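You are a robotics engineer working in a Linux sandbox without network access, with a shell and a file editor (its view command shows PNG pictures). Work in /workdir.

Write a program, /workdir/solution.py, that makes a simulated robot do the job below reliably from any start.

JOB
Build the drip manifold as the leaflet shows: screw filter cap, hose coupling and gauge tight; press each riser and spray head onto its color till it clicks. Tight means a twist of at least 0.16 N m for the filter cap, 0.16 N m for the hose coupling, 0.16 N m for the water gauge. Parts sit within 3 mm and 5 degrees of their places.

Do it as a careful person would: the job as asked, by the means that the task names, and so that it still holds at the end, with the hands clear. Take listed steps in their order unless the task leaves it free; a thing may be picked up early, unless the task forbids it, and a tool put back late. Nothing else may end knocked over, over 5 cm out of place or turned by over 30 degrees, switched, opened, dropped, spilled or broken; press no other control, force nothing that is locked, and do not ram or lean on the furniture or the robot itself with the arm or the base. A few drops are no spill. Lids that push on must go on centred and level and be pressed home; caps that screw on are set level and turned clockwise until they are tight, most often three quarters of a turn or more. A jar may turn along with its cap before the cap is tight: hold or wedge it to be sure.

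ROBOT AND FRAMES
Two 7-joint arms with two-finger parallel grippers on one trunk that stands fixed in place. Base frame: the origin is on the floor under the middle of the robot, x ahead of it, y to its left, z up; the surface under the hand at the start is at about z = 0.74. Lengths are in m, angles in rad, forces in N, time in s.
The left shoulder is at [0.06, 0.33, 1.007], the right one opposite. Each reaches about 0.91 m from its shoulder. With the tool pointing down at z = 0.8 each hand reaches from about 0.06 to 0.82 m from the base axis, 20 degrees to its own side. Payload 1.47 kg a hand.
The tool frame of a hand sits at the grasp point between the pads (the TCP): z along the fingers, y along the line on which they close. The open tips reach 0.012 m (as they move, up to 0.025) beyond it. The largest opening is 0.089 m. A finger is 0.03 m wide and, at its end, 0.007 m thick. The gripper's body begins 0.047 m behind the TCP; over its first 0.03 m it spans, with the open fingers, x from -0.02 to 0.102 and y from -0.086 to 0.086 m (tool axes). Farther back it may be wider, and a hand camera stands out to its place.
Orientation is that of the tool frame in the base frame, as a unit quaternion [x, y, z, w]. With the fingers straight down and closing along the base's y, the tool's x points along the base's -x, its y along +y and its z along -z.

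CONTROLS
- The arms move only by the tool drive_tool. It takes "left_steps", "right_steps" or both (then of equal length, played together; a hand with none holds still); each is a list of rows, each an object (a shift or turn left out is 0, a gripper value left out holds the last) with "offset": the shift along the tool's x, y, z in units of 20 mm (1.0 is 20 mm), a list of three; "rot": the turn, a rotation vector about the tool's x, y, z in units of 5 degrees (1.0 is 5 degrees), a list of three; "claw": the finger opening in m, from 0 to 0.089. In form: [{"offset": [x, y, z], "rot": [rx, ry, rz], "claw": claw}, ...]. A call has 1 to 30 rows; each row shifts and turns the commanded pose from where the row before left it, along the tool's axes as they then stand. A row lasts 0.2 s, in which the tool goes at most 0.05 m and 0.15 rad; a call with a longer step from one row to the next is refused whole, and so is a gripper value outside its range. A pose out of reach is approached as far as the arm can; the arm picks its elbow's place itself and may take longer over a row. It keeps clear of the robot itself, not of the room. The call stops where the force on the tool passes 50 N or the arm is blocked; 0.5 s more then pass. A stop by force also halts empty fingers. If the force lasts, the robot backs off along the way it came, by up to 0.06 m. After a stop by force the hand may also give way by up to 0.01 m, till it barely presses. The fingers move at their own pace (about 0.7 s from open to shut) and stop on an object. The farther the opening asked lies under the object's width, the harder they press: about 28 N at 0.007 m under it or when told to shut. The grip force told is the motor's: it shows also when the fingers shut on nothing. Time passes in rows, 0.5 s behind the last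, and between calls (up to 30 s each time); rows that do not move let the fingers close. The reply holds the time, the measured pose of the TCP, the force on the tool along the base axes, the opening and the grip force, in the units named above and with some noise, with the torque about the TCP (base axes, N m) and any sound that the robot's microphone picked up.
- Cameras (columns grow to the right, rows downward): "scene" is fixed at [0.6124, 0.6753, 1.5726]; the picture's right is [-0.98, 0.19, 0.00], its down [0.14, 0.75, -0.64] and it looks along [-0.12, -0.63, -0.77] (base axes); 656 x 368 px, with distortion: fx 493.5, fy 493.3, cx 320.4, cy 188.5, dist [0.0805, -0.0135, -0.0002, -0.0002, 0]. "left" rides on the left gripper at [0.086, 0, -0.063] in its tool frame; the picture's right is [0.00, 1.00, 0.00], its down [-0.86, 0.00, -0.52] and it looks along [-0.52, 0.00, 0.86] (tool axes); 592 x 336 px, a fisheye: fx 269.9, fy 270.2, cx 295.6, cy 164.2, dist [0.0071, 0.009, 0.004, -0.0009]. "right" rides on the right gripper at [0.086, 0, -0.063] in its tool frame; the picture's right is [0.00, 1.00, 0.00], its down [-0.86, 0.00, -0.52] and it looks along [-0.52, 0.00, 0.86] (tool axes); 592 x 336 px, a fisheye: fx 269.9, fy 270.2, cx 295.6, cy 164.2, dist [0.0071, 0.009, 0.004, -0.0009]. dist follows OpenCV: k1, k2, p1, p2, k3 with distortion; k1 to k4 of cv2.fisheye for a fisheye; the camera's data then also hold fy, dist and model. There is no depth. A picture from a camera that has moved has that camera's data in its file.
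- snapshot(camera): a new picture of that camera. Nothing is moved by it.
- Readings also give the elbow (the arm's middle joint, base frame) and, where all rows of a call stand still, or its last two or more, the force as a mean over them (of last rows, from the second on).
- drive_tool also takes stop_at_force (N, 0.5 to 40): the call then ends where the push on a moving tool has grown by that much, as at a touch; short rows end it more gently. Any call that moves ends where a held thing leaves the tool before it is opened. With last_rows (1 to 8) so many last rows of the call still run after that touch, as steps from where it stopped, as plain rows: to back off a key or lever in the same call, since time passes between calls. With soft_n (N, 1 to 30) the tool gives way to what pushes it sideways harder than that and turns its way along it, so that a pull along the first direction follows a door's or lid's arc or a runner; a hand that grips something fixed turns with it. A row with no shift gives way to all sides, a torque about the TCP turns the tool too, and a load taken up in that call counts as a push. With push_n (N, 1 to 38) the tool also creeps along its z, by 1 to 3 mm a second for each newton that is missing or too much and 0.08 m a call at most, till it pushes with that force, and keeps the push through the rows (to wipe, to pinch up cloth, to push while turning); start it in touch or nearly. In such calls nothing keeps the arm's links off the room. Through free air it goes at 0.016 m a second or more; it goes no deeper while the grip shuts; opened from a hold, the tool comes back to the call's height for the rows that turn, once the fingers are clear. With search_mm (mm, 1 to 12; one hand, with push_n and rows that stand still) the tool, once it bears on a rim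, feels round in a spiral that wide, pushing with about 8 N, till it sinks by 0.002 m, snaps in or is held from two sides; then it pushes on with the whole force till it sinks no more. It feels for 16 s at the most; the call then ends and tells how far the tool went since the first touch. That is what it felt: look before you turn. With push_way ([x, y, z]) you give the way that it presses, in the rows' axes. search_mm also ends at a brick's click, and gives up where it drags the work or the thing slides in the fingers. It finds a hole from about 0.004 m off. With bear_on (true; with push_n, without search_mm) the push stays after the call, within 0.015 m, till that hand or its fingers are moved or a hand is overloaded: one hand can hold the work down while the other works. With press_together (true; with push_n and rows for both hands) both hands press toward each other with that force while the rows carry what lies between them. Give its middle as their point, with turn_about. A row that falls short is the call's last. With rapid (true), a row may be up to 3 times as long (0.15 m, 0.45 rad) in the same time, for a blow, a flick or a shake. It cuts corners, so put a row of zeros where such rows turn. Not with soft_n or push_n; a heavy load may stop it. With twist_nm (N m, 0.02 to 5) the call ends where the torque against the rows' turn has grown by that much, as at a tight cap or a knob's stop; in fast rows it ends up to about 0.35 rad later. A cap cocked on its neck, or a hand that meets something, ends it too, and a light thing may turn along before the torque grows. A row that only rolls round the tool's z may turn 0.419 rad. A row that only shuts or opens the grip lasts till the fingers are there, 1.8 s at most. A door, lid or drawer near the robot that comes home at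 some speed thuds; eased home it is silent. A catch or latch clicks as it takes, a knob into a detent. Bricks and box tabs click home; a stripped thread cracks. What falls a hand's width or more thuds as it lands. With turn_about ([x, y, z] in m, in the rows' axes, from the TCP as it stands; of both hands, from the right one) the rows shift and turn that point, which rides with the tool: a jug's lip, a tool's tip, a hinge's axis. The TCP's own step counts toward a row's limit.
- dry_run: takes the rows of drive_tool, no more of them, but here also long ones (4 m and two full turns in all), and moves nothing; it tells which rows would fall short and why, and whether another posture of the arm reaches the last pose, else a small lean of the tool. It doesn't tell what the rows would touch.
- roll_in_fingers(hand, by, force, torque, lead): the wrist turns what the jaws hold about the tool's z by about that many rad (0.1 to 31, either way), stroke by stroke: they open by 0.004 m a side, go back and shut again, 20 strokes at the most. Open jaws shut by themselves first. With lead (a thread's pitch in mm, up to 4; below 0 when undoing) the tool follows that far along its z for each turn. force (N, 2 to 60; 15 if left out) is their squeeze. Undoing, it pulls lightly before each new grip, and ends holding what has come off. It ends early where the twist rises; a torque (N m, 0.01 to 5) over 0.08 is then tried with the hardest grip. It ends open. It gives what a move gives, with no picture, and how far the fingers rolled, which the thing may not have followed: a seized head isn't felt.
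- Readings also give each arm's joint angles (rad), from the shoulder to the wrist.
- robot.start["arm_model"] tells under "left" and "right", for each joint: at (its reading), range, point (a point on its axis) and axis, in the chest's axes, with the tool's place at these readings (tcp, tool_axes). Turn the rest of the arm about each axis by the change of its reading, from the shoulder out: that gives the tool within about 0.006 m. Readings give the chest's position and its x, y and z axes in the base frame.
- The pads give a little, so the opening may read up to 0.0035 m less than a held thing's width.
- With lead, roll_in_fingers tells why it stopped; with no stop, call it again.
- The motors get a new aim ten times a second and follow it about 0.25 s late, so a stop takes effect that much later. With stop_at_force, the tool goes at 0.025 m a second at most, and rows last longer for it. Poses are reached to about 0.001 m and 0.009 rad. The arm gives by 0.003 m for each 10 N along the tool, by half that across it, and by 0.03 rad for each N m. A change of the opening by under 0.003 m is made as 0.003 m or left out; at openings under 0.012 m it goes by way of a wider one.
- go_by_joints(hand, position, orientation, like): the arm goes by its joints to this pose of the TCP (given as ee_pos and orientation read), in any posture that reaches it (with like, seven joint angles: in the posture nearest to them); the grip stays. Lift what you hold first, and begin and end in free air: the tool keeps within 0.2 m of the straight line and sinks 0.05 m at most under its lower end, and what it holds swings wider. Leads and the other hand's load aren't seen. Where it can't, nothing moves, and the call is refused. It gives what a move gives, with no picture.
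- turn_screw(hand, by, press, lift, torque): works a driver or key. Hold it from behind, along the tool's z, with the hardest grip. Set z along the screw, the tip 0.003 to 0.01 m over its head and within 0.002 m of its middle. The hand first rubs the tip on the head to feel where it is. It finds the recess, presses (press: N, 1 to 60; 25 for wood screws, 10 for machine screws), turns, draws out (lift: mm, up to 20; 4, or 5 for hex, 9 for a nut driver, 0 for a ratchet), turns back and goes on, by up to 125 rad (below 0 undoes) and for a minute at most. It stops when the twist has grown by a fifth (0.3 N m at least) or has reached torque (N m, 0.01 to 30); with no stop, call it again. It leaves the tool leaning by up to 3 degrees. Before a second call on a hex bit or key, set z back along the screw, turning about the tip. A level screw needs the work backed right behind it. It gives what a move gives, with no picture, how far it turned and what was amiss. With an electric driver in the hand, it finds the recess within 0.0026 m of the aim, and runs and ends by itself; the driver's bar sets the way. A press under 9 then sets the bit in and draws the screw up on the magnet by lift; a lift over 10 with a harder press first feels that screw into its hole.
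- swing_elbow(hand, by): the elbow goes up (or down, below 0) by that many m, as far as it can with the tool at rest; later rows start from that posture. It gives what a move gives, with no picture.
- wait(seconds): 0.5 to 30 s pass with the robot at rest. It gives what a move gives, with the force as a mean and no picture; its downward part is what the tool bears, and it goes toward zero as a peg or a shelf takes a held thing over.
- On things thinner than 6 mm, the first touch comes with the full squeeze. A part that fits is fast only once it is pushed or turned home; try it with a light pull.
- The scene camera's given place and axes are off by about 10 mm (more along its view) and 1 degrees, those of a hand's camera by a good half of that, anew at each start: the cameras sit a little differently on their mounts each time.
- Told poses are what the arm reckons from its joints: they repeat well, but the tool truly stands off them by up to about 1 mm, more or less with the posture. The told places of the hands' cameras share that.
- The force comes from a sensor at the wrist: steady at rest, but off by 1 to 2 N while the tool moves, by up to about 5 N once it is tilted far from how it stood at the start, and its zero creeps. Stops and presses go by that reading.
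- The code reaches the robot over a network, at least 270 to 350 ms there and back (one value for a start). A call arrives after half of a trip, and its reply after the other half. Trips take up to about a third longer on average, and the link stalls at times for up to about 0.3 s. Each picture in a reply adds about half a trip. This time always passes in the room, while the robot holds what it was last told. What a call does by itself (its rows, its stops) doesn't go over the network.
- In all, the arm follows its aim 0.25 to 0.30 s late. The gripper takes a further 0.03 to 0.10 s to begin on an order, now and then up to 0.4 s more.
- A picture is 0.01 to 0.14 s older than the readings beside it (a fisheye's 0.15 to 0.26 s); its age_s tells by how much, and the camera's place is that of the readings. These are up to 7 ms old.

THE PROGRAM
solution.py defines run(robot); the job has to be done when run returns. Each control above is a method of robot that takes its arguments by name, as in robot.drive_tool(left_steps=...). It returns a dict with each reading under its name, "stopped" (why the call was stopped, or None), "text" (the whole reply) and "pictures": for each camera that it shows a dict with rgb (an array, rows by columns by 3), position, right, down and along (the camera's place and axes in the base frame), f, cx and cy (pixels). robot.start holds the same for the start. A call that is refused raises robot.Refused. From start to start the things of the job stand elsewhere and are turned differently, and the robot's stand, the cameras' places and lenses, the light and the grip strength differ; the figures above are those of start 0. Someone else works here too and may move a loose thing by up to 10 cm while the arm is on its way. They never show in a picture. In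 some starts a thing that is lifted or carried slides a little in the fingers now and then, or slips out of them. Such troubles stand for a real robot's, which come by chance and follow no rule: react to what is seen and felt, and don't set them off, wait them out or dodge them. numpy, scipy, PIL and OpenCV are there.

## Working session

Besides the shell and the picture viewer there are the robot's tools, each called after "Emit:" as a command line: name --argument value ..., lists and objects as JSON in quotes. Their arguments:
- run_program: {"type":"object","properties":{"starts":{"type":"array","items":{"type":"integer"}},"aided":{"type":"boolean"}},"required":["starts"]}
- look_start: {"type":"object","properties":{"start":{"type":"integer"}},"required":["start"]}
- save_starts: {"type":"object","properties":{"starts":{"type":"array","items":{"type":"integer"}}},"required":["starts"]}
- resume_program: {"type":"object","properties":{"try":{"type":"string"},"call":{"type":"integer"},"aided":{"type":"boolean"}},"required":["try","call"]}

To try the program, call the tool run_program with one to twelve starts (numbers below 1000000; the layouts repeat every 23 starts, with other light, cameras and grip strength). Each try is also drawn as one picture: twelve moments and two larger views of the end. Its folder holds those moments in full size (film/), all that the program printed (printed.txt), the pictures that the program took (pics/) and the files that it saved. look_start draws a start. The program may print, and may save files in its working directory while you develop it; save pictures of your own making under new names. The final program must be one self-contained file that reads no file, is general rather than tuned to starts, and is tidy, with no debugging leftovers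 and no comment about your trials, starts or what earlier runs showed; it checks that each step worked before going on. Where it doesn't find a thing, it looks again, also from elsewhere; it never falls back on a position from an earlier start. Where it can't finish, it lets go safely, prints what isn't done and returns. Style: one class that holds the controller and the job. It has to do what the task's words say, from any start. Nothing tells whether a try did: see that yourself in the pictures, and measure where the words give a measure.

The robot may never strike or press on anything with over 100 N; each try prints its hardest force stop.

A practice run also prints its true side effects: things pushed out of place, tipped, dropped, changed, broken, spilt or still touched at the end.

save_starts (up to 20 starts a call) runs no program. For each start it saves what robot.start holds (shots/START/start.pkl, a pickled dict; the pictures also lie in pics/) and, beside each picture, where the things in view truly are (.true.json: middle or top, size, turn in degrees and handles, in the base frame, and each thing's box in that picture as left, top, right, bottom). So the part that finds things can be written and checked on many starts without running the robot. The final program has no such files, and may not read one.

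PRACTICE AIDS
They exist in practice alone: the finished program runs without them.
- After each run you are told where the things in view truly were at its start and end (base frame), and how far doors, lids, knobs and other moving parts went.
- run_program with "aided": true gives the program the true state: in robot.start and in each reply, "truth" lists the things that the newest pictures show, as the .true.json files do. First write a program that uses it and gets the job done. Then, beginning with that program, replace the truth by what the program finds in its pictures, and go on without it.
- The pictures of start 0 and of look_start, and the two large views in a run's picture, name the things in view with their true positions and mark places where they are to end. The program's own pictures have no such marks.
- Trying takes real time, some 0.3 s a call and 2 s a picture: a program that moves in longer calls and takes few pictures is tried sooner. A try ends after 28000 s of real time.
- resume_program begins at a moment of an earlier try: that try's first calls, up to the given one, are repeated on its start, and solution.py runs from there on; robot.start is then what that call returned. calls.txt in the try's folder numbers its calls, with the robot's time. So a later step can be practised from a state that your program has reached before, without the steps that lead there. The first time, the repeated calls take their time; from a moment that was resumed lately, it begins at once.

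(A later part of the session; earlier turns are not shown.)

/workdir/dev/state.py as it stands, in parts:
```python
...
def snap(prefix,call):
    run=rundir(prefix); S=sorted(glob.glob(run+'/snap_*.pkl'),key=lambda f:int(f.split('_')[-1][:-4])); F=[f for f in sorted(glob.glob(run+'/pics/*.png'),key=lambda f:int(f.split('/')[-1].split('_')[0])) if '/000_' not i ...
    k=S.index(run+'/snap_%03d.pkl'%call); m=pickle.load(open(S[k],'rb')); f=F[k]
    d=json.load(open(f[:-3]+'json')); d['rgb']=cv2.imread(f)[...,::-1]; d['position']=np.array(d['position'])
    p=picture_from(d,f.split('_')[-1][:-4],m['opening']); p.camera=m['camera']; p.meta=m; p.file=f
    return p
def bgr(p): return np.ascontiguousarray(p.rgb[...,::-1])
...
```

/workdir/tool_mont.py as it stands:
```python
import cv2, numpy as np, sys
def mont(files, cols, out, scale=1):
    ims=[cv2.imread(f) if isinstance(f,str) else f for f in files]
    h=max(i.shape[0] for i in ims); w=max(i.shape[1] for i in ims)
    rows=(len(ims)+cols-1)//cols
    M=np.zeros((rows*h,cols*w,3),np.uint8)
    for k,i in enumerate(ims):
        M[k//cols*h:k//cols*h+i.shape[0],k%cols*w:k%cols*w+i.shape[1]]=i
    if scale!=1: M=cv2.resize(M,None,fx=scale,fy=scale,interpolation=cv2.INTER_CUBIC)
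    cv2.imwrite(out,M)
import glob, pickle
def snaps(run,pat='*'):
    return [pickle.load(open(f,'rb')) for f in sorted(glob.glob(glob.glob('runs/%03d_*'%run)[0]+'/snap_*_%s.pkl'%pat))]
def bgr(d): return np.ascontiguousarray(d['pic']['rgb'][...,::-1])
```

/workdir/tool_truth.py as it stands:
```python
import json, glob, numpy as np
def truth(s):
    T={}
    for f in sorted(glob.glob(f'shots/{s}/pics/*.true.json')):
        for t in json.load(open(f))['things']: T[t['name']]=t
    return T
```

Emit:
run_program --starts '[15,16,17,18,19,20,21,22,47,50]' --aided true

```text
start 15: the program ran to its end; ended at 1002 s after 566 calls; force stops 0; side effects: none; picture: runs/027_start15/film.png
truly, at the start (base frame, m): drip manifold middle [0.57, 0.145, 0.78], turned -95.0 degrees; filter screen middle [0.496, 0.502, 0.763], turned -116.0 degrees; filter cap middle [0.435, 0.055, 0.754], turned -177.0 degrees; hose coupling middle [0.401, 0.359, 0.753], turned -67.0 degrees; water gauge middle [0.414, 0.47, 0.759], turned 71.0 degrees; red riser middle [0.434, -0.067, 0.748], turned -107.0 degrees; red spray head middle [0.518, -0.208, 0.748], turned -36.0 degrees; yellow riser middle [0.575, -0.153, 0.787], turned -91.0 degrees; yellow spray head middle [0.597, 0.374, 0.748], turned 2.0 degrees; green riser middle [0.413, -0.151, 0.795], turned -91.0 degrees; green spray head middle [0.495, -0.066, 0.748], turned 156.0 degrees; blue riser middle [0.521, -0.153, 0.802], turned -91.0 degrees; blue spray head middle [0.454, 0.32, 0.748], turned 74.0 degrees; riser block middle [0.494, -0.152, 0.749], turned -91.0 degrees; gauge block middle [0.455, 0.22, 0.748], turned -90.0 degrees; thumb nut middle [0.44, 0.563, 0.747], turned -90.0 degrees
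truly, at the end (base frame, m): drip manifold middle [0.568, 0.144, 0.78], turned -95.0 degrees; filter cap middle [0.575, 0.228, 0.824], turned -152.0 degrees; hose coupling middle [0.58, 0.293, 0.822], turned 94.0 degrees; water gauge middle [0.569, 0.159, 0.813], turned 84.0 degrees; red riser middle [0.565, 0.104, 0.823], turned -170.0 degrees; red spray head middle [0.565, 0.104, 0.858], turned 144.0 degrees; yellow riser middle [0.562, 0.067, 0.831], turned -20.0 degrees; yellow spray head middle [0.561, 0.067, 0.874], turned 176.0 degrees; green riser middle [0.559, 0.03, 0.838], turned -125.0 degrees; green spray head middle [0.558, 0.03, 0.888], turned 160.0 degrees; blue riser middle [0.556, -0.007, 0.846], turned -66.0 degrees; blue spray head middle [0.556, -0.007, 0.903], turned -127.0 degrees; thumb nut middle [0.44, 0.563, 0.747], turned -90.0 degrees; thumb nut middle [0.51, 0.583, 0.747], turned -90.0 degrees; chain sprocket middle [0.498, 0.665, 0.749], turned -90.0 degrees; motor capacitor middle [0.595, 0.56, 0.766], turned -90.0 degrees
The manifold is built.
END t 1002.0 cpu 35 rss 147

start 16: the program ran to its end; ended at 1085 s after 606 calls; force stops 0; side effects: none; picture: runs/027_start16/film.png
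truly, at the start (base frame, m): drip manifold middle [0.705, 0.112, 0.78], turned -86.0 degrees; filter screen middle [0.785, 0.39, 0.763], turned 135.0 degrees; filter cap middle [0.619, 0.356, 0.754], turned 130.0 degrees; hose coupling middle [0.544, -0.018, 0.753], turned 171.0 degrees; water gauge middle [0.587, 0.276, 0.759], turned -38.0 degrees; red riser middle [0.591, -0.161, 0.748], turned -63.0 degrees; red spray head middle [0.595, 0.08, 0.748], turned -72.0 degrees; yellow riser middle [0.829, -0.144, 0.787], turned -90.0 degrees; yellow spray head middle [0.602, 0.01, 0.748], turned -166.0 degrees; green riser middle [0.667, -0.143, 0.795], turned -90.0 degrees; green spray head middle [0.567, 0.177, 0.748], turned 3.0 degrees; blue riser middle [0.775, -0.144, 0.802], turned -90.0 degrees; blue spray head middle [0.591, 0.138, 0.748], turned 68.0 degrees; gauge block middle [0.592, 0.238, 0.748], turned -103.0 degrees; riser block middle [0.748, -0.144, 0.749], turned -90.0 degrees
truly, at the end (base frame, m): drip manifold middle [0.703, 0.111, 0.78], turned -85.0 degrees; filter cap middle [0.696, 0.196, 0.824], turned 146.0 degrees; hose coupling middle [0.69, 0.26, 0.822], turned 136.0 degrees; water gauge middle [0.701, 0.126, 0.813], turned -6.0 degrees; red riser middle [0.706, 0.071, 0.823], turned -161.0 degrees; red spray head middle [0.706, 0.071, 0.858], turned 169.0 degrees; yellow riser middle [0.709, 0.034, 0.831], turned -107.0 degrees; yellow spray head middle [0.709, 0.034, 0.873], turned -175.0 degrees; green riser middle [0.712, -0.003, 0.838], turned -71.0 degrees; green spray head middle [0.712, -0.003, 0.888], turned -174.0 degrees; blue riser middle [0.715, -0.04, 0.846], turned -56.0 degrees; blue spray head middle [0.715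, -0.04, 0.903], turned -160.0 degrees; thumb nut middle [0.59, 0.563, 0.747], turned -90.0 degrees
The manifold is built.
END t 1085.1 cpu 47 rss 147

start 17: the program ran to its end; ended at 590 s after 299 calls; force stops 0; side effects: wj op nut2 was pushed out of place; picture: runs/027_start17/film.png
truly, at the start (base frame, m): drip manifold middle [0.634, 0.024, 0.78], turned -92.0 degrees; filter screen middle [0.433, 0.294, 0.763], turned -134.0 degrees; filter cap middle [0.543, 0.407, 0.754], turned -74.0 degrees; hose coupling middle [0.624, 0.326, 0.753], turned -179.0 degrees; water gauge middle [0.526, 0.273, 0.759], turned -82.0 degrees; red riser middle [0.809, -0.23, 0.748], turned -51.0 degrees; red spray head middle [0.537, 0.087, 0.748], turned 47.0 degrees; yellow riser middle [0.609, -0.218, 0.787], turned -94.0 degrees; yellow spray head middle [0.417, 0.161, 0.748], turned -116.0 degrees; green riser middle [0.448, -0.207, 0.795], turned -94.0 degrees; green spray head middle [0.477, -0.046, 0.748], turned 178.0 degrees; blue riser middle [0.555, -0.215, 0.802], turned -94.0 degrees; blue spray head middle [0.552, 0.019, 0.748], turned -83.0 degrees; riser block middle [0.528, -0.213, 0.749], turned -94.0 degrees; gauge block middle [0.505, 0.17, 0.748], turned -90.0 degrees; thumb nut middle [0.49, 0.513, 0.747], turned -90.0 degrees
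truly, at the end (base frame, m): drip manifold middle [0.637, 0.024, 0.78], turned -90.0 degrees; filter cap middle [0.638, 0.109, 0.824], turned -86.0 degrees; hose coupling middle [0.632, 0.325, 0.76], turned 167.0 degrees; water gauge middle [0.526, 0.273, 0.759], turned -82.0 degrees; red riser middle [0.809, -0.23, 0.748], turned -51.0 degrees; red spray head middle [0.537, 0.087, 0.748], turned 47.0 degrees; yellow riser middle [0.609, -0.218, 0.787], turned -94.0 degrees; yellow spray head middle [0.417, 0.161, 0.748], turned -116.0 degrees; green riser middle [0.448, -0.207, 0.795], turned -94.0 degrees; green spray head middle [0.477, -0.046, 0.748], turned 178.0 degrees; blue riser middle [0.555, -0.215, 0.802], turned -94.0 degrees; blue spray head middle [0.552, 0.019, 0.748], turned -83.0 degrees; end cap middle [0.47, 0.6, 0.747], turned -90.0 degrees; thumb nut middle [0.56, 0.533, 0.747], turned -90.0 degrees; chain sprocket middle [0.548, 0.615, 0.749], turned -90.0 degrees
pling is not where it was.
Setback: the hose coupling is not where it was.
Setback: the hose coupling is not where it was.
Setback: the hose coupling is not where it was.
Setback: the hose coupling is not where it was.
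Setback: the hose coupling is not where it was.
Setback: the hose coupling is not where it was.
Not done: hose coupling, water gauge, red riser, yellow riser, green riser, blue riser, red spray head, yellow spray head, green spray head, blue spray head.
END t 589.9 cpu 62 rss 146

start 18: the program ran to its end; ended at 1029 s after 555 calls; force stops 0; side effects: none; picture: runs/027_start18/film.png
truly, at the start (base frame, m): drip manifold middle [0.682, 0.065, 0.78], turned -90.0 degrees; filter screen middle [0.567, 0.005, 0.763], turned -109.0 degrees; filter cap middle [0.701, 0.375, 0.754], turned 79.0 degrees; hose coupling middle [0.649, 0.285, 0.753], turned -120.0 degrees; water gauge middle [0.538, 0.247, 0.759], turned -13.0 degrees; red riser middle [0.56, -0.259, 0.748], turned -134.0 degrees; red spray head middle [0.482, -0.132, 0.748], turned -92.0 degrees; yellow riser middle [0.707, -0.189, 0.787], turned -94.0 degrees; yellow spray head middle [0.481, 0.282, 0.748], turned 158.0 degrees; green riser middle [0.545, -0.178, 0.795], turned -94.0 degrees; green spray head middle [0.513, -0.029, 0.748], turned 96.0 degrees; blue riser middle [0.653, -0.185, 0.802], turned -94.0 degrees; blue spray head middle [0.55, 0.081, 0.748], turned -57.0 degrees; gauge block middle [0.555, 0.17, 0.748], turned -90.0 degrees; riser block middle [0.626, -0.184, 0.749], turned -94.0 degrees; thumb nut middle [0.54, 0.513, 0.747], turned -90.0 degrees
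truly, at the end (base frame, m): drip manifold middle [0.682, 0.067, 0.78], turned -90.0 degrees; filter cap middle [0.682, 0.152, 0.824], turned 60.0 degrees; hose coupling middle [0.682, 0.217, 0.822], turned 115.0 degrees; water gauge middle [0.682, 0.082, 0.813], turned -73.0 degrees; red riser middle [0.682, 0.027, 0.823], turned 154.0 degrees; red spray head middle [0.682, 0.027, 0.858], turned 150.0 degrees; yellow riser middle [0.682, -0.01, 0.831], turned -138.0 degrees; yellow spray head middle [0.682, -0.01, 0.873], turned -166.0 degrees; green riser middle [0.682, -0.047, 0.838], turned -98.0 degrees; green spray head middle [0.682, -0.047, 0.888], turned -164.0 degrees; blue riser middle [0.682, -0.084, 0.846], turned -83.0 degrees; blue spray head middle [0.682, -0.084, 0.903], turned -120.0 degrees; thumb nut middle [0.54, 0.513, 0.747], turned -90.0 degrees; end cap middle [0.52, 0.6, 0.747], turned -90.0 degrees
The manifold is built.
END t 1029.0 cpu 31 rss 147

start 19: the program ran to its end; ended at 550 s after 274 calls; force stops 0; side effects: none; picture: runs/027_start19/film.png
truly, at the start (base frame, m): drip manifold middle [0.661, -0.112, 0.78], turned -92.0 degrees; filter screen middle [0.605, 0.133, 0.763], turned -26.0 degrees; filter cap middle [0.616, 0.277, 0.754], turned 28.0 degrees; hose coupling middle [0.494, 0.059, 0.753], turned 99.0 degrees; water gauge middle [0.51, 0.278, 0.759], turned 87.0 degrees; red riser middle [0.551, -0.159, 0.748], turned -147.0 degrees; red spray head middle [0.578, 0.08, 0.748], turned 40.0 degrees; yellow riser middle [0.684, -0.348, 0.787], turned -84.0 degrees; yellow spray head middle [0.657, 0.142, 0.748], turned 0.0 degrees; green riser middle [0.523, -0.366, 0.795],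 turned -84.0 degrees; green spray head middle [0.593, -0.43, 0.748], turned 48.0 degrees; blue riser middle [0.63, -0.354, 0.802], turned -84.0 degrees; blue spray head middle [0.49, -0.177, 0.748], turned -126.0 degrees; riser block middle [0.603, -0.357, 0.749], turned -84.0 degrees; gauge block middle [0.555, 0.02, 0.748], turned -90.0 degrees
truly, at the end (base frame, m): drip manifold middle [0.659, -0.112, 0.78], turned -92.0 degrees; filter cap middle [0.662, -0.027, 0.824], turned 16.0 degrees; hose coupling middle [0.665, 0.038, 0.822], turned 96.0 degrees; water gauge middle [0.659, -0.097, 0.813], turned 176.0 degrees; red riser middle [0.657, -0.152, 0.824], turned 151.0 degrees; red spray head middle [0.578, 0.08, 0.748], turned 40.0 degrees; yellow riser middle [0.684, -0.348, 0.787], turned -84.0 degrees; yellow spray head middle [0.657, 0.142, 0.748], turned 0.0 degrees; green riser middle [0.523, -0.366, 0.795], turned -84.0 degrees; green spray head middle [0.593, -0.43, 0.748], turned 48.0 degrees; blue riser middle [0.63, -0.354, 0.802], turned -84.0 degrees; blue spray head middle [0.49, -0.177, 0.748], turned -126.0 degrees; manifold leaflet middle [0.843, -0.086, 0.873], turned -90.0 degrees; gauge block middle [0.555, 0.02, 0.748], turned -90.0 degrees; riser block middle [0.603, -0.357, 0.749], turned -84.0 degrees; thumb nut middle [0.54, 0.363, 0.747], turned -90.0 degrees
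aside.
Setback: the right hand has no clear way aside.
Setback: the right hand has no clear way aside.
Setback: the right hand has no clear way aside.
Setback: the right hand has no clear way aside.
Setback: the right hand has no clear way aside.
Setback: the right hand has no clear way aside.
Setback: the right hand has no clear way aside.
Not done: red riser, yellow riser, green riser, blue riser, red spray head, yellow spray head, green spray head, blue spray head.
END t 549.8 cpu 29 rss 147

start 20: the program ran to its end; ended at 1866 s after 962 calls; force stops 1, the hardest at 50 N; side effects: none; picture: runs/027_start20/film.png
truly, at the start (base frame, m): drip manifold middle [0.633, -0.068, 0.78], turned -91.0 degrees; filter screen middle [0.549, 0.166, 0.763], turned -105.0 degrees; filter cap middle [0.462, 0.158, 0.754], turned 40.0 degrees; hose coupling middle [0.62, 0.281, 0.753], turned -166.0 degrees; water gauge middle [0.466, 0.305, 0.759], turned -177.0 degrees; red riser middle [0.5, -0.227, 0.748], turned -102.0 degrees; red spray head middle [0.443, -0.034, 0.748], turned 83.0 degrees; yellow riser middle [0.651, -0.297, 0.787], turned -90.0 degrees; yellow spray head middle [0.485, -0.023, 0.748], turned -29.0 degrees; green riser middle [0.489, -0.297, 0.795], turned -90.0 degrees; green spray head middle [0.425, -0.321, 0.748], turned 9.0 degrees; blue riser middle [0.597, -0.297, 0.802], turned -90.0 degrees; blue spray head middle [0.475, -0.15, 0.748], turned -70.0 degrees; gauge block middle [0.505, 0.07, 0.748], turned -90.0 degrees; riser block middle [0.57, -0.297, 0.749], turned -90.0 degrees; thumb nut middle [0.49, 0.413, 0.747], turned -90.0 degrees
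truly, at the end (base frame, m): drip manifold middle [0.631, -0.067, 0.78], turned -90.0 degrees; filter cap middle [0.632, 0.018, 0.824], turned 9.0 degrees; hose coupling middle [0.633, 0.083, 0.822], turned 100.0 degrees; water gauge middle [0.632, -0.052, 0.813], turned -128.0 degrees; red riser middle [0.631, -0.107, 0.823], turned 151.0 degrees; red spray head middle [0.631, -0.107, 0.858], turned 162.0 degrees; yellow riser middle [0.631, -0.144, 0.831], turned -27.0 degrees; yellow spray head middle [0.631, -0.144, 0.873], turned -165.0 degrees; green riser middle [0.631, -0.181, 0.838], turned -45.0 degrees; green spray head middle [0.513, -0.195, 0.748], turned -120.0 degrees; blue riser middle [0.63, -0.218, 0.846], turned -61.0 degrees; blue spray head middle [0.475, -0.15, 0.748], turned -70.0 degrees; end cap middle [0.47, 0.5, 0.747], turned -90.0 degrees; thumb nut middle [0.49, 0.413, 0.747], turned -90.0 degrees; chain sprocket middle [0.548, 0.515, 0.749], turned -90.0 degrees; thumb nut middle [0.56, 0.433, 0.747], turned -90.0 degrees
Not done: green spray head, blue spray head.
END t 1865.9 cpu 87 rss 147

start 21: the program ran to its end; ended at 990 s after 528 calls; force stops 0; side effects: none; picture: runs/027_start21/film.png
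truly, at the start (base frame, m): drip manifold middle [0.587, 0.115, 0.78], turned -91.0 degrees; filter screen middle [0.513, 0.513, 0.763], turned 141.0 degrees; filter cap middle [0.713, 0.397, 0.754], turned 93.0 degrees; hose coupling middle [0.383, 0.248, 0.753], turned -82.0 degrees; water gauge middle [0.449, 0.407, 0.759], turned 160.0 degrees; red riser middle [0.452, -0.024, 0.748], turned -165.0 degrees; red spray head middle [0.453, -0.208, 0.748], turned -65.0 degrees; yellow riser middle [0.595, -0.15, 0.787], turned -92.0 degrees; yellow spray head middle [0.385, 0.187, 0.748], turned 63.0 degrees; green riser middle [0.433, -0.144, 0.795], turned -92.0 degrees; green spray head middle [0.438, 0.16, 0.748], turned -58.0 degrees; blue riser middle [0.541, -0.148, 0.802], turned -92.0 degrees; blue spray head middle [0.379, 0.118, 0.748], turned -76.0 degrees; gauge block middle [0.455, 0.22, 0.748], turned -90.0 degrees; riser block middle [0.514, -0.147, 0.749], turned -92.0 degrees; manifold leaflet middle [0.752, 0.1, 0.873], turned -90.0 degrees
truly, at the end (base frame, m): drip manifold middle [0.586, 0.116, 0.78], turned -91.0 degrees; filter cap middle [0.587, 0.201, 0.824], turned 90.0 degrees; hose coupling middle [0.589, 0.266, 0.822], turned 83.0 degrees; water gauge middle [0.586, 0.131, 0.813], turned 142.0 degrees; red riser middle [0.585, 0.076, 0.823], turned 167.0 degrees; red spray head middle [0.585, 0.076, 0.858], turned 149.0 degrees; yellow riser middle [0.585, 0.039, 0.831], turned -19.0 degrees; yellow spray head middle [0.585, 0.039, 0.873], turned -167.0 degrees; green riser middle [0.584, 0.002, 0.838], turned -139.0 degrees; green spray head middle [0.584, 0.002, 0.888], turned 178.0 degrees; blue riser middle [0.583,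 -0.035, 0.846], turned -94.0 degrees; blue spray head middle [0.583, -0.035, 0.903], turned -76.0 degrees; motor capacitor middle [0.595, 0.56, 0.766], turned -90.0 degrees; gauge block middle [0.455, 0.22, 0.748], turned -90.0 degrees
The manifold is built.
END t 989.9 cpu 31 rss 148

start 22: the program ran to its end; ended at 973 s after 540 calls; force stops 0; side effects: none; picture: runs/027_start22/film.png
truly, at the start (base frame, m): drip manifold middle [0.607, 0.131, 0.78], turned -94.0 degrees; filter screen middle [0.68, 0.36, 0.763], turned 97.0 degrees; filter cap middle [0.471, 0.367, 0.754], turned -110.0 degrees; hose coupling middle [0.503, 0.084, 0.753], turned 127.0 degrees; water gauge middle [0.683, 0.422, 0.759], turned -95.0 degrees; red riser middle [0.503, -0.022, 0.748], turned -42.0 degrees; red spray head middle [0.436, 0.11, 0.748], turned -54.0 degrees; yellow riser middle [0.687, -0.149, 0.787], turned -87.0 degrees; yellow spray head middle [0.556, 0.404, 0.748], turned 84.0 degrees; green riser middle [0.525, -0.157, 0.795], turned -87.0 degrees; green spray head middle [0.443, -0.174, 0.748], turned -33.0 degrees; blue riser middle [0.633, -0.152, 0.802], turned -87.0 degrees; blue spray head middle [0.563, -0.084, 0.748], turned 73.0 degrees; gauge block middle [0.505, 0.22, 0.748], turned -90.0 degrees; riser block middle [0.606, -0.153, 0.749], turned -87.0 degrees; manifold leaflet middle [0.786, 0.108, 0.873], turned -91.0 degrees
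truly, at the end (base frame, m): drip manifold middle [0.607, 0.131, 0.78], turned -94.0 degrees; filter cap middle [0.613, 0.216, 0.824], turned -152.0 degrees; hose coupling middle [0.618, 0.281, 0.822], turned 95.0 degrees; water gauge middle [0.608, 0.146, 0.813], turned -79.0 degrees; red riser middle [0.604, 0.091, 0.823], turned 176.0 degrees; red spray head middle [0.604, 0.091, 0.858], turned 161.0 degrees; yellow riser middle [0.601, 0.054, 0.831], turned -106.0 degrees; yellow spray head middle [0.601, 0.054, 0.873], turned 176.0 degrees; green riser middle [0.598, 0.017, 0.838], turned -73.0 degrees; green spray head middle [0.598, 0.017, 0.888], turned 176.0 degrees; blue riser middle [0.595, -0.02, 0.846], turned -74.0 degrees; blue spray head middle [0.595, -0.02, 0.904], turned -79.0 degrees; thumb nut middle [0.49, 0.563, 0.747], turned -90.0 degrees; end cap middle [0.47, 0.65, 0.747], turned -90.0 degrees; thumb nut middle [0.56, 0.583, 0.747], turned -90.0 degrees
The manifold is built.
END t 972.4 cpu 31 rss 147

start 47: the program ran to its end; ended at 317 s after 165 calls; force stops 0; side effects: none; picture: runs/027_start47/film.png
truly, at the start (base frame, m): drip manifold middle [0.682, -0.085, 0.78], turned -90.0 degrees; filter screen middle [0.571, 0.181, 0.763], turned 80.0 degrees; filter cap middle [0.807, 0.222, 0.754], turned 157.0 degrees; hose coupling middle [0.555, -0.079, 0.753], turned 108.0 degrees; water gauge middle [0.502, 0.085, 0.759], turned -152.0 degrees; red riser middle [0.816, -0.35, 0.748], turned -97.0 degrees; red spray head middle [0.603, -0.128, 0.748], turned 94.0 degrees; yellow riser middle [0.653, -0.332, 0.787], turned -93.0 degrees; yellow spray head middle [0.666, 0.185, 0.748], turned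 120.0 degrees; green riser middle [0.491, -0.324, 0.795], turned -93.0 degrees; green spray head middle [0.605, -0.204, 0.748], turned 5.0 degrees; blue riser middle [0.599, -0.33, 0.802], turned -93.0 degrees; blue spray head middle [0.626, 0.214, 0.748], turned -108.0 degrees; riser block middle [0.572, -0.328, 0.749], turned -93.0 degrees; gauge block middle [0.555, 0.02, 0.748], turned -90.0 degrees; thumb nut middle [0.54, 0.363, 0.747], turned -90.0 degrees
truly, at the end (base frame, m): drip manifold middle [0.682, -0.086, 0.78], turned -90.0 degrees; filter cap middle [0.682, -0.001, 0.824], turned 124.0 degrees; hose coupling middle [0.682, 0.064, 0.831], turned -176.0 degrees; water gauge middle [0.502, 0.085, 0.759], turned -152.0 degrees; red riser middle [0.816, -0.35, 0.748], turned -97.0 degrees; red spray head middle [0.603, -0.128, 0.748], turned 94.0 degrees; yellow riser middle [0.653, -0.332, 0.787], turned -93.0 degrees; yellow spray head middle [0.666, 0.185, 0.748], turned 120.0 degrees; green riser middle [0.491, -0.324, 0.795], turned -93.0 degrees; green spray head middle [0.605, -0.204, 0.748], turned 5.0 degrees; blue riser middle [0.599, -0.33, 0.802], turned -93.0 degrees; blue spray head middle [0.626, 0.214, 0.748], turned -108.0 degrees; thumb nut middle [0.54, 0.363, 0.747], turned -90.0 degrees; chain sprocket middle [0.598, 0.465, 0.749], turned -90.0 degrees
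left hand has no clear way.
Setback: the left hand has no clear way.
Setback: the left hand has no clear way.
Setback: the left hand has no clear way.
Setback: the left hand has no clear way.
Setback: the left hand has no clear way.
Setback: the left hand has no clear way.
Setback: the left hand has no clear way.
Not done: hose coupling, water gauge, red riser, yellow riser, green riser, blue riser, red spray head, yellow spray head, green spray head, blue spray head.
END t 316.8 cpu 26 rss 147

start 50: the program ran to its end; ended at 1166 s after 631 calls; force stops 2, the hardest at 50 N; side effects: none; picture: runs/027_start50/film.png
truly, at the start (base frame, m): drip manifold middle [0.679, -0.089, 0.78], turned -89.0 degrees; filter screen middle [0.527, 0.16, 0.763], turned 108.0 degrees; filter cap middle [0.593, 0.163, 0.754], turned 1.0 degrees; hose coupling middle [0.576, -0.168, 0.753], turned -101.0 degrees; water gauge middle [0.552, -0.095, 0.759], turned -32.0 degrees; red riser middle [0.518, -0.203, 0.748], turned 151.0 degrees; red spray head middle [0.588, -0.266, 0.748], turned 108.0 degrees; yellow riser middle [0.692, -0.339, 0.787], turned -87.0 degrees; yellow spray head middle [0.604, 0.219, 0.748], turned -120.0 degrees; green riser middle [0.53, -0.347, 0.795], turned -87.0 degrees; green spray head middle [0.733, -0.416, 0.748], turned -15.0 degrees; blue riser middle [0.638, -0.342, 0.802], turned -87.0 degrees; blue spray head middle [0.677, 0.146, 0.748], turned -33.0 degrees; riser block middle [0.611, -0.343, 0.749], turned -87.0 degrees; gauge block middle [0.555, 0.02, 0.748], turned -90.0 degrees
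truly, at the end (base frame, m): drip manifold middle [0.677, -0.089, 0.78], turned -89.0 degrees; filter cap middle [0.675, -0.004, 0.824], turned 50.0 degrees; hose coupling middle [0.674, 0.061, 0.822], turned 176.0 degrees; water gauge middle [0.677, -0.074, 0.813], turned -35.0 degrees; red riser middle [0.678, -0.129, 0.823], turned 169.0 degrees; red spray head middle [0.678, -0.129, 0.858], turned 135.0 degrees; yellow riser middle [0.678, -0.166, 0.831], turned -30.0 degrees; yellow spray head middle [0.678, -0.166, 0.873], turned -178.0 degrees; green riser middle [0.679, -0.203, 0.838], turned -62.0 degrees; green spray head middle [0.679, -0.203, 0.888], turned -164.0 degrees; blue riser middle [0.679, -0.24, 0.846], turned -93.0 degrees; blue spray head middle [0.679, -0.24, 0.903], turned -119.0 degrees
Setback: the red spray head is not where it was.
Setback: the blue spray head does not go onto its port.
The manifold is built.
END t 1166.2 cpu 39 rss 146
```

```bash
cd /workdir; grep "^==\|^Setback" runs/027_start17/log.txt | sed -n '7,24p' | cut -c1-100; echo; grep "^==\|^Setback" runs/027_start19/log.txt | sed -n '13,19p' | cut -c1-100; echo; grep "^==\|^Setback" runs/027_start47/log.txt | sed -n '7,12p' | cut -c1-100; echo; grep "^==" runs/027_start20/log.txt | grep "green spray" | head -12| cut -c1-100; grep -h "stopped" runs/027_start20/log.txt runs/027_start50/log.txt | grep -v "as much as\|twist" | cut -c1-420
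```

```text
== filter cap held call 85 t 139.8 cpu 20
== filter cap set call 94 t 153.2 cpu 20
== hose coupling loose call 138 t 264.7 cpu 20
Setback: the hose coupling slipped from the fingers.
== hose coupling lost call 148 t 281.3 cpu 21
== hose coupling loose call 153 t 292.1 cpu 22
Setback: the hose coupling slipped from the fingers.
== hose coupling lost call 163 t 309.1 cpu 22
== hose coupling loose call 193 t 373.1 cpu 37
Setback: the hose coupling is not where it was.
== hose coupling lost call 200 t 392.0 cpu 38
== hose coupling loose call 204 t 401.7 cpu 39
== hose coupling held call 214 t 422.6 cpu 40
== hose coupling loose call 220 t 434.2 cpu 41
Setback: the hose coupling is not where it was.
== hose coupling lost call 224 t 439.6 cpu 42
== hose coupling loose call 233 t 456.0 cpu 44
Setback: the hose coupling is not where it was.

== red riser loose call 252 t 507.4 cpu 23
== red riser held call 263 t 527.3 cpu 23
== red riser set call 274 t 549.8 cpu 23
Setback: the right hand has no clear way aside.
== red riser set call 274 t 549.8 cpu 24
Setback: the right hand has no clear way aside.
== red riser set call 274 t 549.8 cpu 24

== hose coupling loose call 126 t 241.1 cpu 19
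Setback: the hose coupling slipped from the fingers.
== hose coupling lost call 137 t 261.3 cpu 19
== hose coupling loose call 143 t 274.6 cpu 20
== hose coupling held call 153 t 289.7 cpu 20
== hose coupling set call 162 t 306.8 cpu 21

== green spray head loose call 657 t 1218.9 cpu 49
== green spray head held call 669 t 1241.0 cpu 50
== green spray head loose call 675 t 1251.9 cpu 51
== green spray head held call 687 t 1273.9 cpu 52
== green spray head held call 693 t 1287.3 cpu 52
== green spray head loose call 699 t 1299.8 cpu 54
== green spray head held call 707 t 1311.1 cpu 54
== green spray head held call 713 t 1325.3 cpu 55
== green spray head held call 719 t 1340.5 cpu 55
== green spray head held call 725 t 1355.3 cpu 56
== green spray head held call 731 t 1371.0 cpu 57
== green spray head held call 737 t 1386.0 cpu 58
622 r 2  t 1157.8 [ 631.2 -108.1  153.6] F [0.2 0.  1.6] T [0.   0.07 0.  ] w 0.0 q -2.295 ['heard: snap', 'stopped in row 2 (right hand): the force on the tool passed its limit at 50 N (the readings are from after the stop); the commanded pose is now the measured one']
532 r 2  t 989.0 [ 678.2 -203.1  181.6] F [-0.8 -0.1  0.5] T [ 0.03 -0.04  0.01] w 0.0 q -2.299 ['heard: snap', 'stopped in row 2 (right hand): the force on the tool passed its limit at 50 N (the readings are from after the stop); the commanded pose is now the measured one']
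628 r 2  t 1159.7 [ 679.5 -240.4  196.6] F [-1.6 -0.8  2.5] T [0.02 0.05 0.03] w 0.0 q -2.29 ['heard: snap', 'stopped in row 2 (right hand): the force on the tool passed its limit at 50 N (the readings are from after the stop); the commanded pose is now the measured one']
```

```bash
cd /workdir && W=200 ./lg 027_start17 138 222 | grep -v "^[0-9]* TRUE man \[637. 24.\] -90.0 TRUE part \[632. 325" | cut -c1-150 | awk '!/search/ || (++n<=400)' | head -120
```

```text
138 l 4 t 264.7 [636.5 108.3 144.3] F [0.2 0.4 -0.4] w 52.7
== hose coupling loose call 138 t 264.7 cpu 20
 pick left width 30 11 slant 90 direct True clutter True z [0.24 0. -0.97] [0.68 0.47 -0.7 2.03 0.54 0.55 2.8]
139 l 1 t 266.3 [636.5 108.2 144.1] F [0.2 0.4 -0.5] w 40.9
141 l 22 t 272.1 [629.1 325.8 94.2] F [-0.2 0.5 0.1] w 40.9 q [0.95 0.64 -1.02 2. 0.88 0.69 2.59] 
142 TRUE man [637. 24.] -90.0 TRUE part [624. 326. 13.] -179.0 104
 confirm 0.65 [621.37 325.38 13.1] moved [-1.49 -0.09 -0.] axis [-0.97 -0.02 -0.24] 1.0
143 l 6 {'saf': 5} t 275.3 [629.1 324.8 54.1] F [0.2 0.8 0.4] w 40.9
144 TRUE man [637. 24.] -90.0 TRUE part [624. 326. 13.] -179.0 104
 confirm 0.56 [620.69 325.98 13.1] moved [-0.68 0.61 -0.] axis [-0.97 -0.01 -0.24] 1.0
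145 l 4 {'saf': 5} t 277.9 [628. 325.1 29.4] F [0. 0.8 0.4] w 40.9
146 l 1 t 279.1 [628.2 325.3 29.7] F [-0.2 1.3 0.5] w 30.1
147 TRUE man [637. 24.] -90.0 TRUE part [623. 327. 13.] 171.0 104
148 l 4 t 281.3 [627.7 325. 84.8] F [0.1 0.7 0.5] w 0.0 q 2.566 ['stopped in row 4 (left hand): the held thing left the tool; the commanded pose is no
Setback: the hose coupling slipped from the fingers.
== hose coupling lost call 148 t 281.3 cpu 21
149 l 4 t 283.0 [627. 324.9 124.9] F [-0.2 0.7 0.1] w 0.0
151 l 30 t 290.4 [625.4 321.8 205.8] F [0.1 0.5 0.6] w 0.0 q [0.34 0.32 -0.45 1.75 0.36 1.07 -0.91] 
152 l 4 t 292.1 [625.6 329.7 230.4] F [-0.1 0.9 0.5] w 0.0
153 TRUE man [637. 24.] -90.0 TRUE part [644. 325. 13.] 151.0 104
 search hose coupling 0.77 (array([643.12, 324.99, 13.1]), array([-0.97, -0.05, -0.24]))
== hose coupling loose call 153 t 292.1 cpu 22
 pick left width 30 11 slant 85 direct True clutter True z [0.33 0.02 -0.95] [-0.44 0.43 0.45 2.04 -0.47 0.41 -2.74]
155 l 19 t 298.3 [648.5 325.8 94.8] F [-0.1 0.6 0.4] w 0.0 q [0.01 0.39 0. 2.06 -0.07 0.36 -3.02] 
156 l 1 t 299.8 [648.7 325.7 95.] F [0. 0.6 0.5] w 41.2
157 TRUE man [637. 24.] -90.0 TRUE part [644. 325. 13.] 151.0 104
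 confirm 0.64 [642.99 324.12 13.1] moved [-0.13 -0.87 -0.] axis [-0.97 -0.04 -0.24] 1.0
158 l 6 {'saf': 5} t 303.0 [648.4 324.3 54.9] F [-0.2 0.9 0.4] w 41.2
159 TRUE man [637. 24.] -90.0 TRUE part [644. 325. 13.] 151.0 104
 confirm 0.59 [642.21 323.94 13.1] moved [-0.77 -0.17 -0.] axis [-0.97 -0.04 -0.24] 1.0
160 l 4 {'saf': 5} t 305.6 [647.8 323.9 30.3] F [0.1 0.6 0.] w 41.2
161 l 1 t 307.1 [647.7 324. 30.2] F [0. 0.9 0.1] w 29.2
162 TRUE man [637. 24.] -90.0 TRUE part [644. 326. 13.] 149.0 104
163 l 4 t 309.1 [647.4 323.7 85.6] F [-0.2 0.8 0.4] w 0.0 q -2.84 ['stopped in row 4 (left hand): the held thing left the tool; the commanded pose is 
Setback: the hose coupling slipped from the fingers.
== hose coupling lost call 163 t 309.1 cpu 22
164 l 4 t 310.7 [647.1 323.9 126.2] F [-0.4 0.8 0.4] w 0.0
166 l 29 t 318.0 [643.3 320.9 230.1] F [0.1 0.9 0.5] w 0.0 q [0.2 0.27 -0.17 1.73 -0.06 0.99 0.59] 
 search hose coupling 0.52 (array([553.47, 536.73, 13.1]), array([-0.64, 0.73, -0.24]))
 search hose coupling 0.35 (array([609.32, -47.22, 31.1]), array([-0.23, -0.94, -0.24]))
169 l 16 t 324.0 [646. 328.7 230.] F [0.2 0.6 0.2] w 0.0 q [-0.14 0.36 0.1 1.58 0.14 1.17 -1.42] 
 search hose coupling 0.52 (array([553.47, 536.73, 13.1]), array([-0.64, 0.73, -0.24]))
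 search hose coupling 0.35 (array([609.32, -47.22, 31.1]), array([-0.23, -0.94, -0.24]))
172 l 16 t 329.9 [599.3 352.5 230.4] F [-0.1 0.7 0.1] w 0.0 q [0.1 0.12 -0.11 1.93 -0.08 0.94 0.55] 
 search hose coupling 0.50 (array([549.58, 526.84, 13.1]), array([-0.96, -0.11, -0.24]))
 search hose coupling 0.38 (array([619.59, -34.84, 31.1]), array([0.96, -0.14, -0.24]))
175 l 16 t 336.2 [702.3 348.9 230.9] F [0. 0.8 0.3] w 0.0 q [-0.21 0.59 0.17 1.24 0.08 1.28 -1.39] 
 search hose coupling 0.48 (array([558.53, 540.96, 13.1]), array([-0.21, 0.95, -0.24]))
 search hose coupling 0.38 (array([619.59, -34.84, 31.1]), array([0.96, -0.14, -0.24]))
178 l 14 t 342.0 [502. 127. 230.] F [0. 0.3 0.2] w 0.0 q [0.3 -0.03 0.17 2.1 -0.14 0.95 0.81] 
 search hose coupling 0.48 (array([558.53, 540.96, 13.1]), array([-0.21, 0.95, -0.24]))
 search hose coupling 0.31 (array([603.19, -51.51, 31.1]), array([-0.25, -0.94, -0.24]))
181 l 14 t 348.4 [634.1 29.4 230.3] F [0. 0.8 -0.1] w 0.0 q [0.22 0.55 0.3 1.34 -0.03 1.16 -0.83] 
 search hose coupling 0.48 (array([558.53, 540.96, 13.1]), array([-0.21, 0.95, -0.24]))
 search hose coupling 0.30 (array([612.02, -222.83, 31.1]), array([-0.28, -0.93, -0.24]))
184 l 19 t 355.5 [288.9 479. 329.2] F [0.2 0.6 0.1] w 0.0 q [-0.28 -0.73 -0.2 2.35 -0.13 1.5 -1.99] 
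186 r 16 t 360.1 [496.5 -69.9 231.2] F [-0.2 -0.6 0.1] w 88.7 q [0.55 0.04 0.04 2.01 -0.16 0.98 0.93] 
 search hose coupling 0.48 (array([558.53, 540.96, 13.1]), array([-0.21, 0.95, -0.24]))
 search hose coupling 0.34 (array([614.63, -58.45, 31.1]), array([0.97, -0.02, -0.24]))
189 r 16 t 366.7 [686.1 -302.9 230.3] F [-0.1 0.2 0.1] w 88.7 q [-0.06 0.56 0.05 1.28 0.16 1.31 -1.62] 
 search hose coupling 0.48 (array([558.53, 540.96, 13.1]), array([-0.21, 0.95, -0.24]))
 search hose coupling 0.34 (array([614.63, -58.45, 31.1]), array([0.97, -0.02, -0.24]))
192 r 16 t 373.1 [580.3 -303. 230.] F [0.1 -0.3 0.1] w 88.7 q [0.24 0.05 -0.17 2.02 -0.07 0.91 0.37] 
 search hose coupling 0.48 (array([558.53, 540.96, 13.1]), array([-0.21, 0.95, -0.24]))
 search hose coupling 0.34 (array([614.63, -58.45, 31.1]), array([0.97, -0.02, -0.24]))
 search hose coupling 0.48 (array([558.53, 540.96, 13.1]), array([-0.21, 0.95, -0.24]))
 search hose coupling 0.34 (array([614.63, -58.45, 31.1]), array([0.97, -0.02, -0.24]))
== hose coupling loose call 193 t 373.1 cpu 37
 pick left width 30 7 slant 150 direct False clutter True z [-0.15 0.7 -0.69] [0.01 0.51 -0.08 1.88 -0.87 1.1 2.27]
195 r 16 t 381.6 [290.1 -478.1 329.7] F [0.3 -0.1 -0.1] w 88.7 q [0.23 -0.85 -0.5 2.33 -0.37 1.6 -1.7] 
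197 l 30 t 389.1 [557.4 517.4 109.2] F [-0.6 -0.7 -0.8] w 0.0 q [-0.33 0.48 0.29 1.88 -0.99 1.23 2.2] 
198 l 3 t 390.5 [564.4 511.7 94.] F [-0.6 -0.5 -1.4] w 0.0
199 l 1 t 392.0 [564.3 511.8 94.1] F [-0.7 -0.4 -1.4] w 36.7
 confirm 0.25 [559.56 543.67 13.1] moved [1.03 2.7 -0.] axis [-0.17 0.96 -0.24] 0.999
 search hose coupling 0.43 (array([493.06, 504.56, 13.1]), array([0.31, -0.92, -0.24]))
 search hose coupling 0.00 None
Setback: the hose coupling is not where it was.
== hose coupling lost call 200 t 392.0 cpu 38
202 l 30 t 400.4 [560.9 528.1 222.5] F [0.8 0.4 -0.1] w 36.7 q [-1.25 0.49 1.02 1.65 -0.28 1.3 -1.64] 
203 l 2 t 401.7 [563.1 528.6 230.4] F [-0.1 0.6 -0.1] w 36.7
 search hose coupling 0.61 (array([490.19, 513.24, 20.]), array([0., 0., 1.]))
== hose coupling loose call 204 t 401.7 cpu 39
 pick left width 30 7 slant 60 direct False clutter True z [-0.48 0.72 -0.5] [0.49 0.72 -0.58 1.81 -0.51 1.34 2.36]
206 l 30 t 410.8 [487.2 496.7 110.1] F [-0.2 -0.7 -1.5] w 36.7 q [-0.26 0.56 0.25 1.75 -0.72 1.58 1.78] 
207 l 8 t 413.4 [497.5 502.8 90.9] F [-0.6 -1.4 -2.1] w 36.7
 confirm 0.46 [490.72 513.25 20.] moved [0.53 0.02 -0.] axis [0. 0. 1.] 1.0
209 l 6 {'saf': 5} t 416.5 [497.7 502.5 49.4] F [-0.7 -1.1 -1.7] w 36.7
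 confirm 0.47 [490.97 513.22 20.] moved [0.25 -0.03 -0.] axis [0. 0. 1.] 1.0
211 l 4 {'saf': 5} t 419.1 [497.9 502.6 25.9] F [-0.9 -1. -2.1] w 36.7
212 l 1 t 420.5 [497.8 502.6 26.] F [-0.9 -1.1 -2.] w 29.5
214 l 4 t 422.6 [497.4 503. 81.1] F [-1. -0.9 -2.6] w 29.5
== hose coupling held call 214 t 422.6 cpu 40
 place [472. 92. 20.] [0. 0. 1.] z [0.3 0.81 -0.5]
216 l 14 t 427.6 [467.7 80.5 88.3] F [-1.1 -0.1 -1.3] w 29.5 q [0.55 0.72 0.47 1.73 -1.02 1.7 2.66] 
217 l 3 t 429.1 [467. 81. 37.4] F [-0.9 -0.2 -1.3] w 29.5
218 l 8 {'saf': 3} t 431.2 [467.4 80.5 26.1] F [-0.8 -0.1 -0.4] w 29.5 q 2.723 ["stopped in row 6 (left hand): the force on the tool changed by as muc
219 l 1 t 432.5 [467.4 80.5 26.1] F [-0.8 -0.3 -0.9] w 36.7
220 l 4 t 434.2 [467.3 80.2 86.1] F [-1.1 -0.3 -0.9] w 36.7
== hose coupling loose call 220 t 434.2 cpu 41
 pick left width 30 11 slant 0 direct True clutter True z [0. 0. -1.] [0.27 0.22 0.26 2.2 -0.08 0.73 1.89]
222 l 13 t 438.3 [472. 92.1 91.3] F [0. -0.1 -0.4] w 36.7 q [-0.11 0.27 0.65 2.19 -0.24 0.75 2.] 
```

```bash
cd /workdir && grep "^1[67][0-9] snapshot" runs/027_start17/log.txt | cut -c1-120; cat > v/a.py <<'E'
exec(open('dev/state.py').read())
ims=[bgr(snap('027_start17',c)) for c in (167,170,205,208) if os.path.exists('runs/027_start17/snap_%03d.pkl'%c)]
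ims=[bgr(snap('027_start17',c)) for c in (167,173,204,208)]
cv2.imwrite('v/a.png',np.vstack([np.hstack(ims[:2]),np.hstack(ims[2:])]))
E
./py v/a.py
```

```text
162 snapshot left TRUE man [637.  24.] -90.0 TRUE part [644. 326.  13.] 149.0 104
167 snapshot left TRUE man [637.  24.] -90.0 TRUE part [632. 325.  20.] 167.0 180
170 snapshot left TRUE man [637.  24.] -90.0 TRUE part [632. 325.  20.] 167.0 180
173 snapshot left TRUE man [637.  24.] -90.0 TRUE part [632. 325.  20.] 167.0 180
176 snapshot left TRUE man [637.  24.] -90.0 TRUE part [632. 325.  20.] 167.0 180
179 snapshot left TRUE man [637.  24.] -90.0 TRUE part [632. 325.  20.] 167.0 180
```

View /workdir/v/a.png

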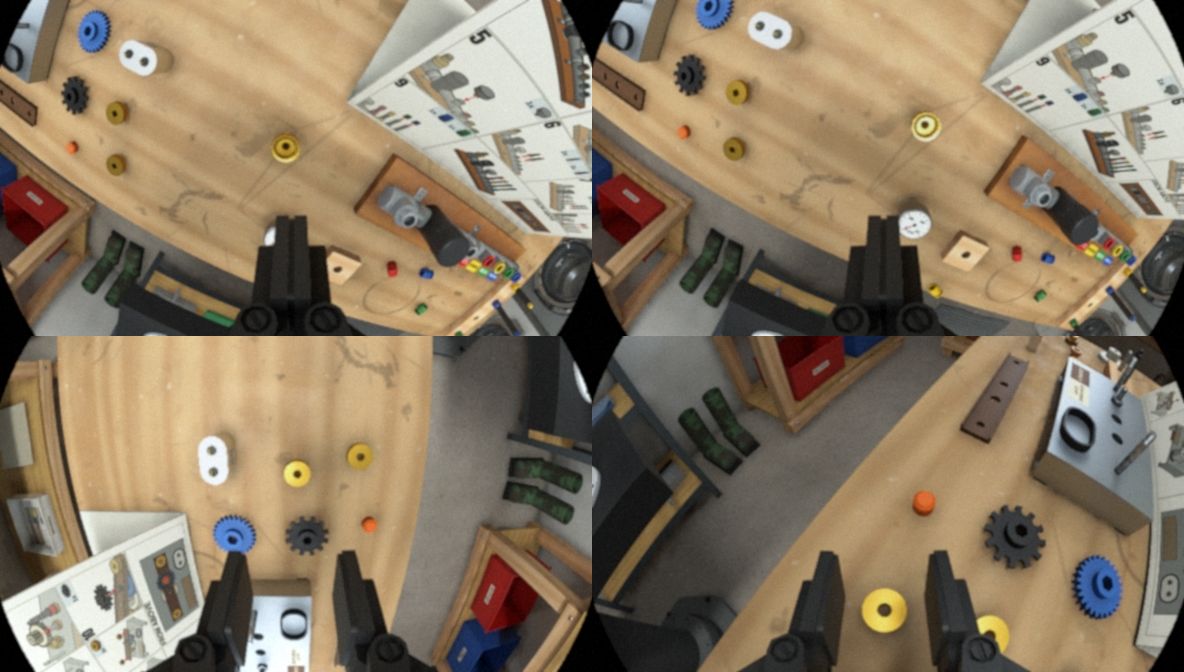

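```bash
cd /workdir && W=180 ./lg 027_start19 252 275 | grep -v "TRUE\|refit\|hold \[" | head -24; echo; W=180 ./lg 027_start47 143 166 | grep -v "TRUE\|refit\|hold \[" | head -30
```

```text
252 r 4 t 507.4 [660.7 -97.6 142.5] F [-0.1 0. 0.] w 50.9
== red riser loose call 252 t 507.4 cpu 23
 pick right width 12.5 11 slant 90 direct True clutter True z [0.08 -0.06 -0.99] [0.1 0.3 0.29 2.1 -0.26 0.71 -1.96]
253 r 1 t 509.0 [660.7 -97.5 142.3] F [0. 0.1 0.] w 23.5
255 r 30 t 516.3 [546.7 -158.9 141.1] F [-0.3 -0.2 0.] w 23.5 q [0.94 0.29 -0.61 2. 0.13 0.89 -2.02] 
256 r 5 t 518.2 [538.9 -150.8 93.8] F [0. -0.3 0.3] w 23.5
 confirm 0.82 [551.54 -159.58 8.73] moved [-0.85 -0.09 -0.] axis [-0.81 0.58 -0.1] 1.0
258 r 6 {'saf': 5} t 521.4 [539.7 -151.3 52.] F [0.2 -0.3 0.1] w 23.5
 confirm 0.76 [551.78 -159.54 8.73] moved [0.24 0.03 -0.] axis [-0.81 0.57 -0.1] 1.0
260 r 4 {'saf': 5} t 523.9 [538.9 -151.2 27.2] F [0. -0.6 0.2] w 23.5
261 r 1 t 525.2 [538.9 -151.3 27.1] F [-0.2 -0.5 0.1] w 12.7
263 r 4 t 527.3 [539.7 -151.5 82.7] F [-0.1 -0.3 -0.2] w 12.7
== red riser held call 263 t 527.3 cpu 23
265 r 30 t 534.7 [581.6 -246.8 140.2] F [-1.6 -3.2 -1.] w 12.7 q [1.7 1. -1.31 2.27 -0.69 0.45 0.86] 
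266 r 13 t 538.1 [638.1 -146.7 132.8] F [-1.3 -3.6 -1.1] w 12.7 q [1.82 1.88 -1.4 2.27 -0.11 -0.17 2.02] 
268 r 4 {'saf': 4} t 540.5 [639.3 -145.4 112.3] F [-1.3 -3.5 -1.1] w 12.7
270 r 2 {'saf': 4} t 542.3 [639.6 -146.5 111.3] F [-1.3 -3.5 -1.] w 12.7
271 r 6 {'push_n': 4.0} t 544.4 [638.2 -145.5 106.4] F [-5. -3. 2.5] w 12.7
 foot [-0.41 -1.36 -1.38] tilt 0.1
272 r 6 {'push_n': 9.0} t 546.5 [637.5 -145.9 97.6] F [-5.5 -2.9 10.] w 12.7
 foot [-0.14 -1.42 -9.94] tilt 0.7
273 r 1 t 548.1 [637.5 -145.9 96.8] F [-1.3 -3.5 -0.9] w 23.3
274 r 4 t 549.8 [638.6 -145.9 135.2] F [-1.2 -3.2 -0.9] w 23.3
== red riser set call 274 t 549.8 cpu 23

 search hose coupling 0.72 (array([563.36, -97.61, 13.1]), array([-0.41, 0.88, -0.24]))
== hose coupling loose call 143 t 274.6 cpu 20
 pick right width 30 11 slant 75 direct True clutter True z [0.21 -0.44 -0.87] [1.15 0.59 -0.64 1.82 -0.2 0.92 -1.29]
144 r 1 t 277.0 [552.3 -85.8 229.3] F [-0.2 -0.2 -0.1] w 41.2
146 r 11 t 280.5 [563.9 -98.2 96.4] F [-0.6 -0.4 0.3] w 40.8 q [0.91 0.52 -0.35 1.81 -0.41 0.95 -1.16] 
 confirm 0.73 [564.35 -97.11 13.1] moved [0.98 0.5 -0.] axis [-0.42 0.88 -0.24] 1.0
148 r 6 {'saf': 5} t 283.7 [564.2 -99.1 55.4] F [-0.3 -0.3 0.4] w 41.2
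 confirm 0.70 [564.69 -98.03 13.1] moved [0.34 -0.92 -0.] axis [-0.41 0.88 -0.24] 1.0
150 r 4 {'saf': 5} t 286.3 [565.6 -99.5 30.1] F [-0.4 -0.4 0.5] w 40.8
151 r 1 t 287.6 [565.5 -99.5 30.1] F [-0.2 -0.2 0.3] w 29.6
153 r 4 t 289.7 [565. -99.5 84.9] F [-0.2 -0.3 -0.2] w 29.6
== hose coupling held call 153 t 289.7 cpu 20
155 r 30 t 297.0 [667. 67.2 113.4] F [-0.6 -0.3 -0.3] w 29.2 q [1.53 1.25 -1.11 1.58 -0.77 0.38 2.12] 
157 r 4 {'saf': 4} t 299.5 [665.9 68.1 93.] F [-0.5 -0.6 -0.1] w 29.2
159 r 2 {'saf': 4} t 301.4 [667.2 68.4 92.3] F [-0.4 -0.6 -0.1] w 29.2
160 r 6 {'push_n': 4.9} t 303.5 [666.9 68.6 84.5] F [-2.6 -1.2 5.2] w 29.2
 foot [-0.23 0.28 -3.65] tilt 0.6
161 r 1 t 305.1 [666.9 68.6 84.5] F [-0.3 -0.2 0.6] w 41.2
162 r 4 t 306.8 [666.5 68.6 125.8] F [-0.2 -0.7 0.3] w 41.2
== hose coupling set call 162 t 306.8 cpu 21
 stroke left slant 0 angle 5.24 [0.77 0.95 -0.69 1.08 0.57 1.28 2.6]
164 r 30 t 314.4 [390.5 -497.4 292.9] F [0.4 -0.1 0.4] w 41.2 q [0.44 -0.5 -0.7 2.2 -0.38 1.38 -1.19] 
165 r 7 t 316.8 [292.1 -479.5 331.1] F [0.1 -0.4 0.5] w 41.2
Setback: the left hand has no clear way.
== hose coupling set call 165 t 316.8 cpu 22
 stroke left slant 0 angle 5.24 [0.77 0.95 -0.68 1.08 0.57 1.28 2.6]
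Setback: the left hand has no clear way.
== hose coupling set call 165 t 316.8 cpu 22
 stroke left slant 0 angle 5.24 [0.77 0.95 -0.68 1.08 0.57 1.28 2.6]
Setback: the left hand has no clear way.
```

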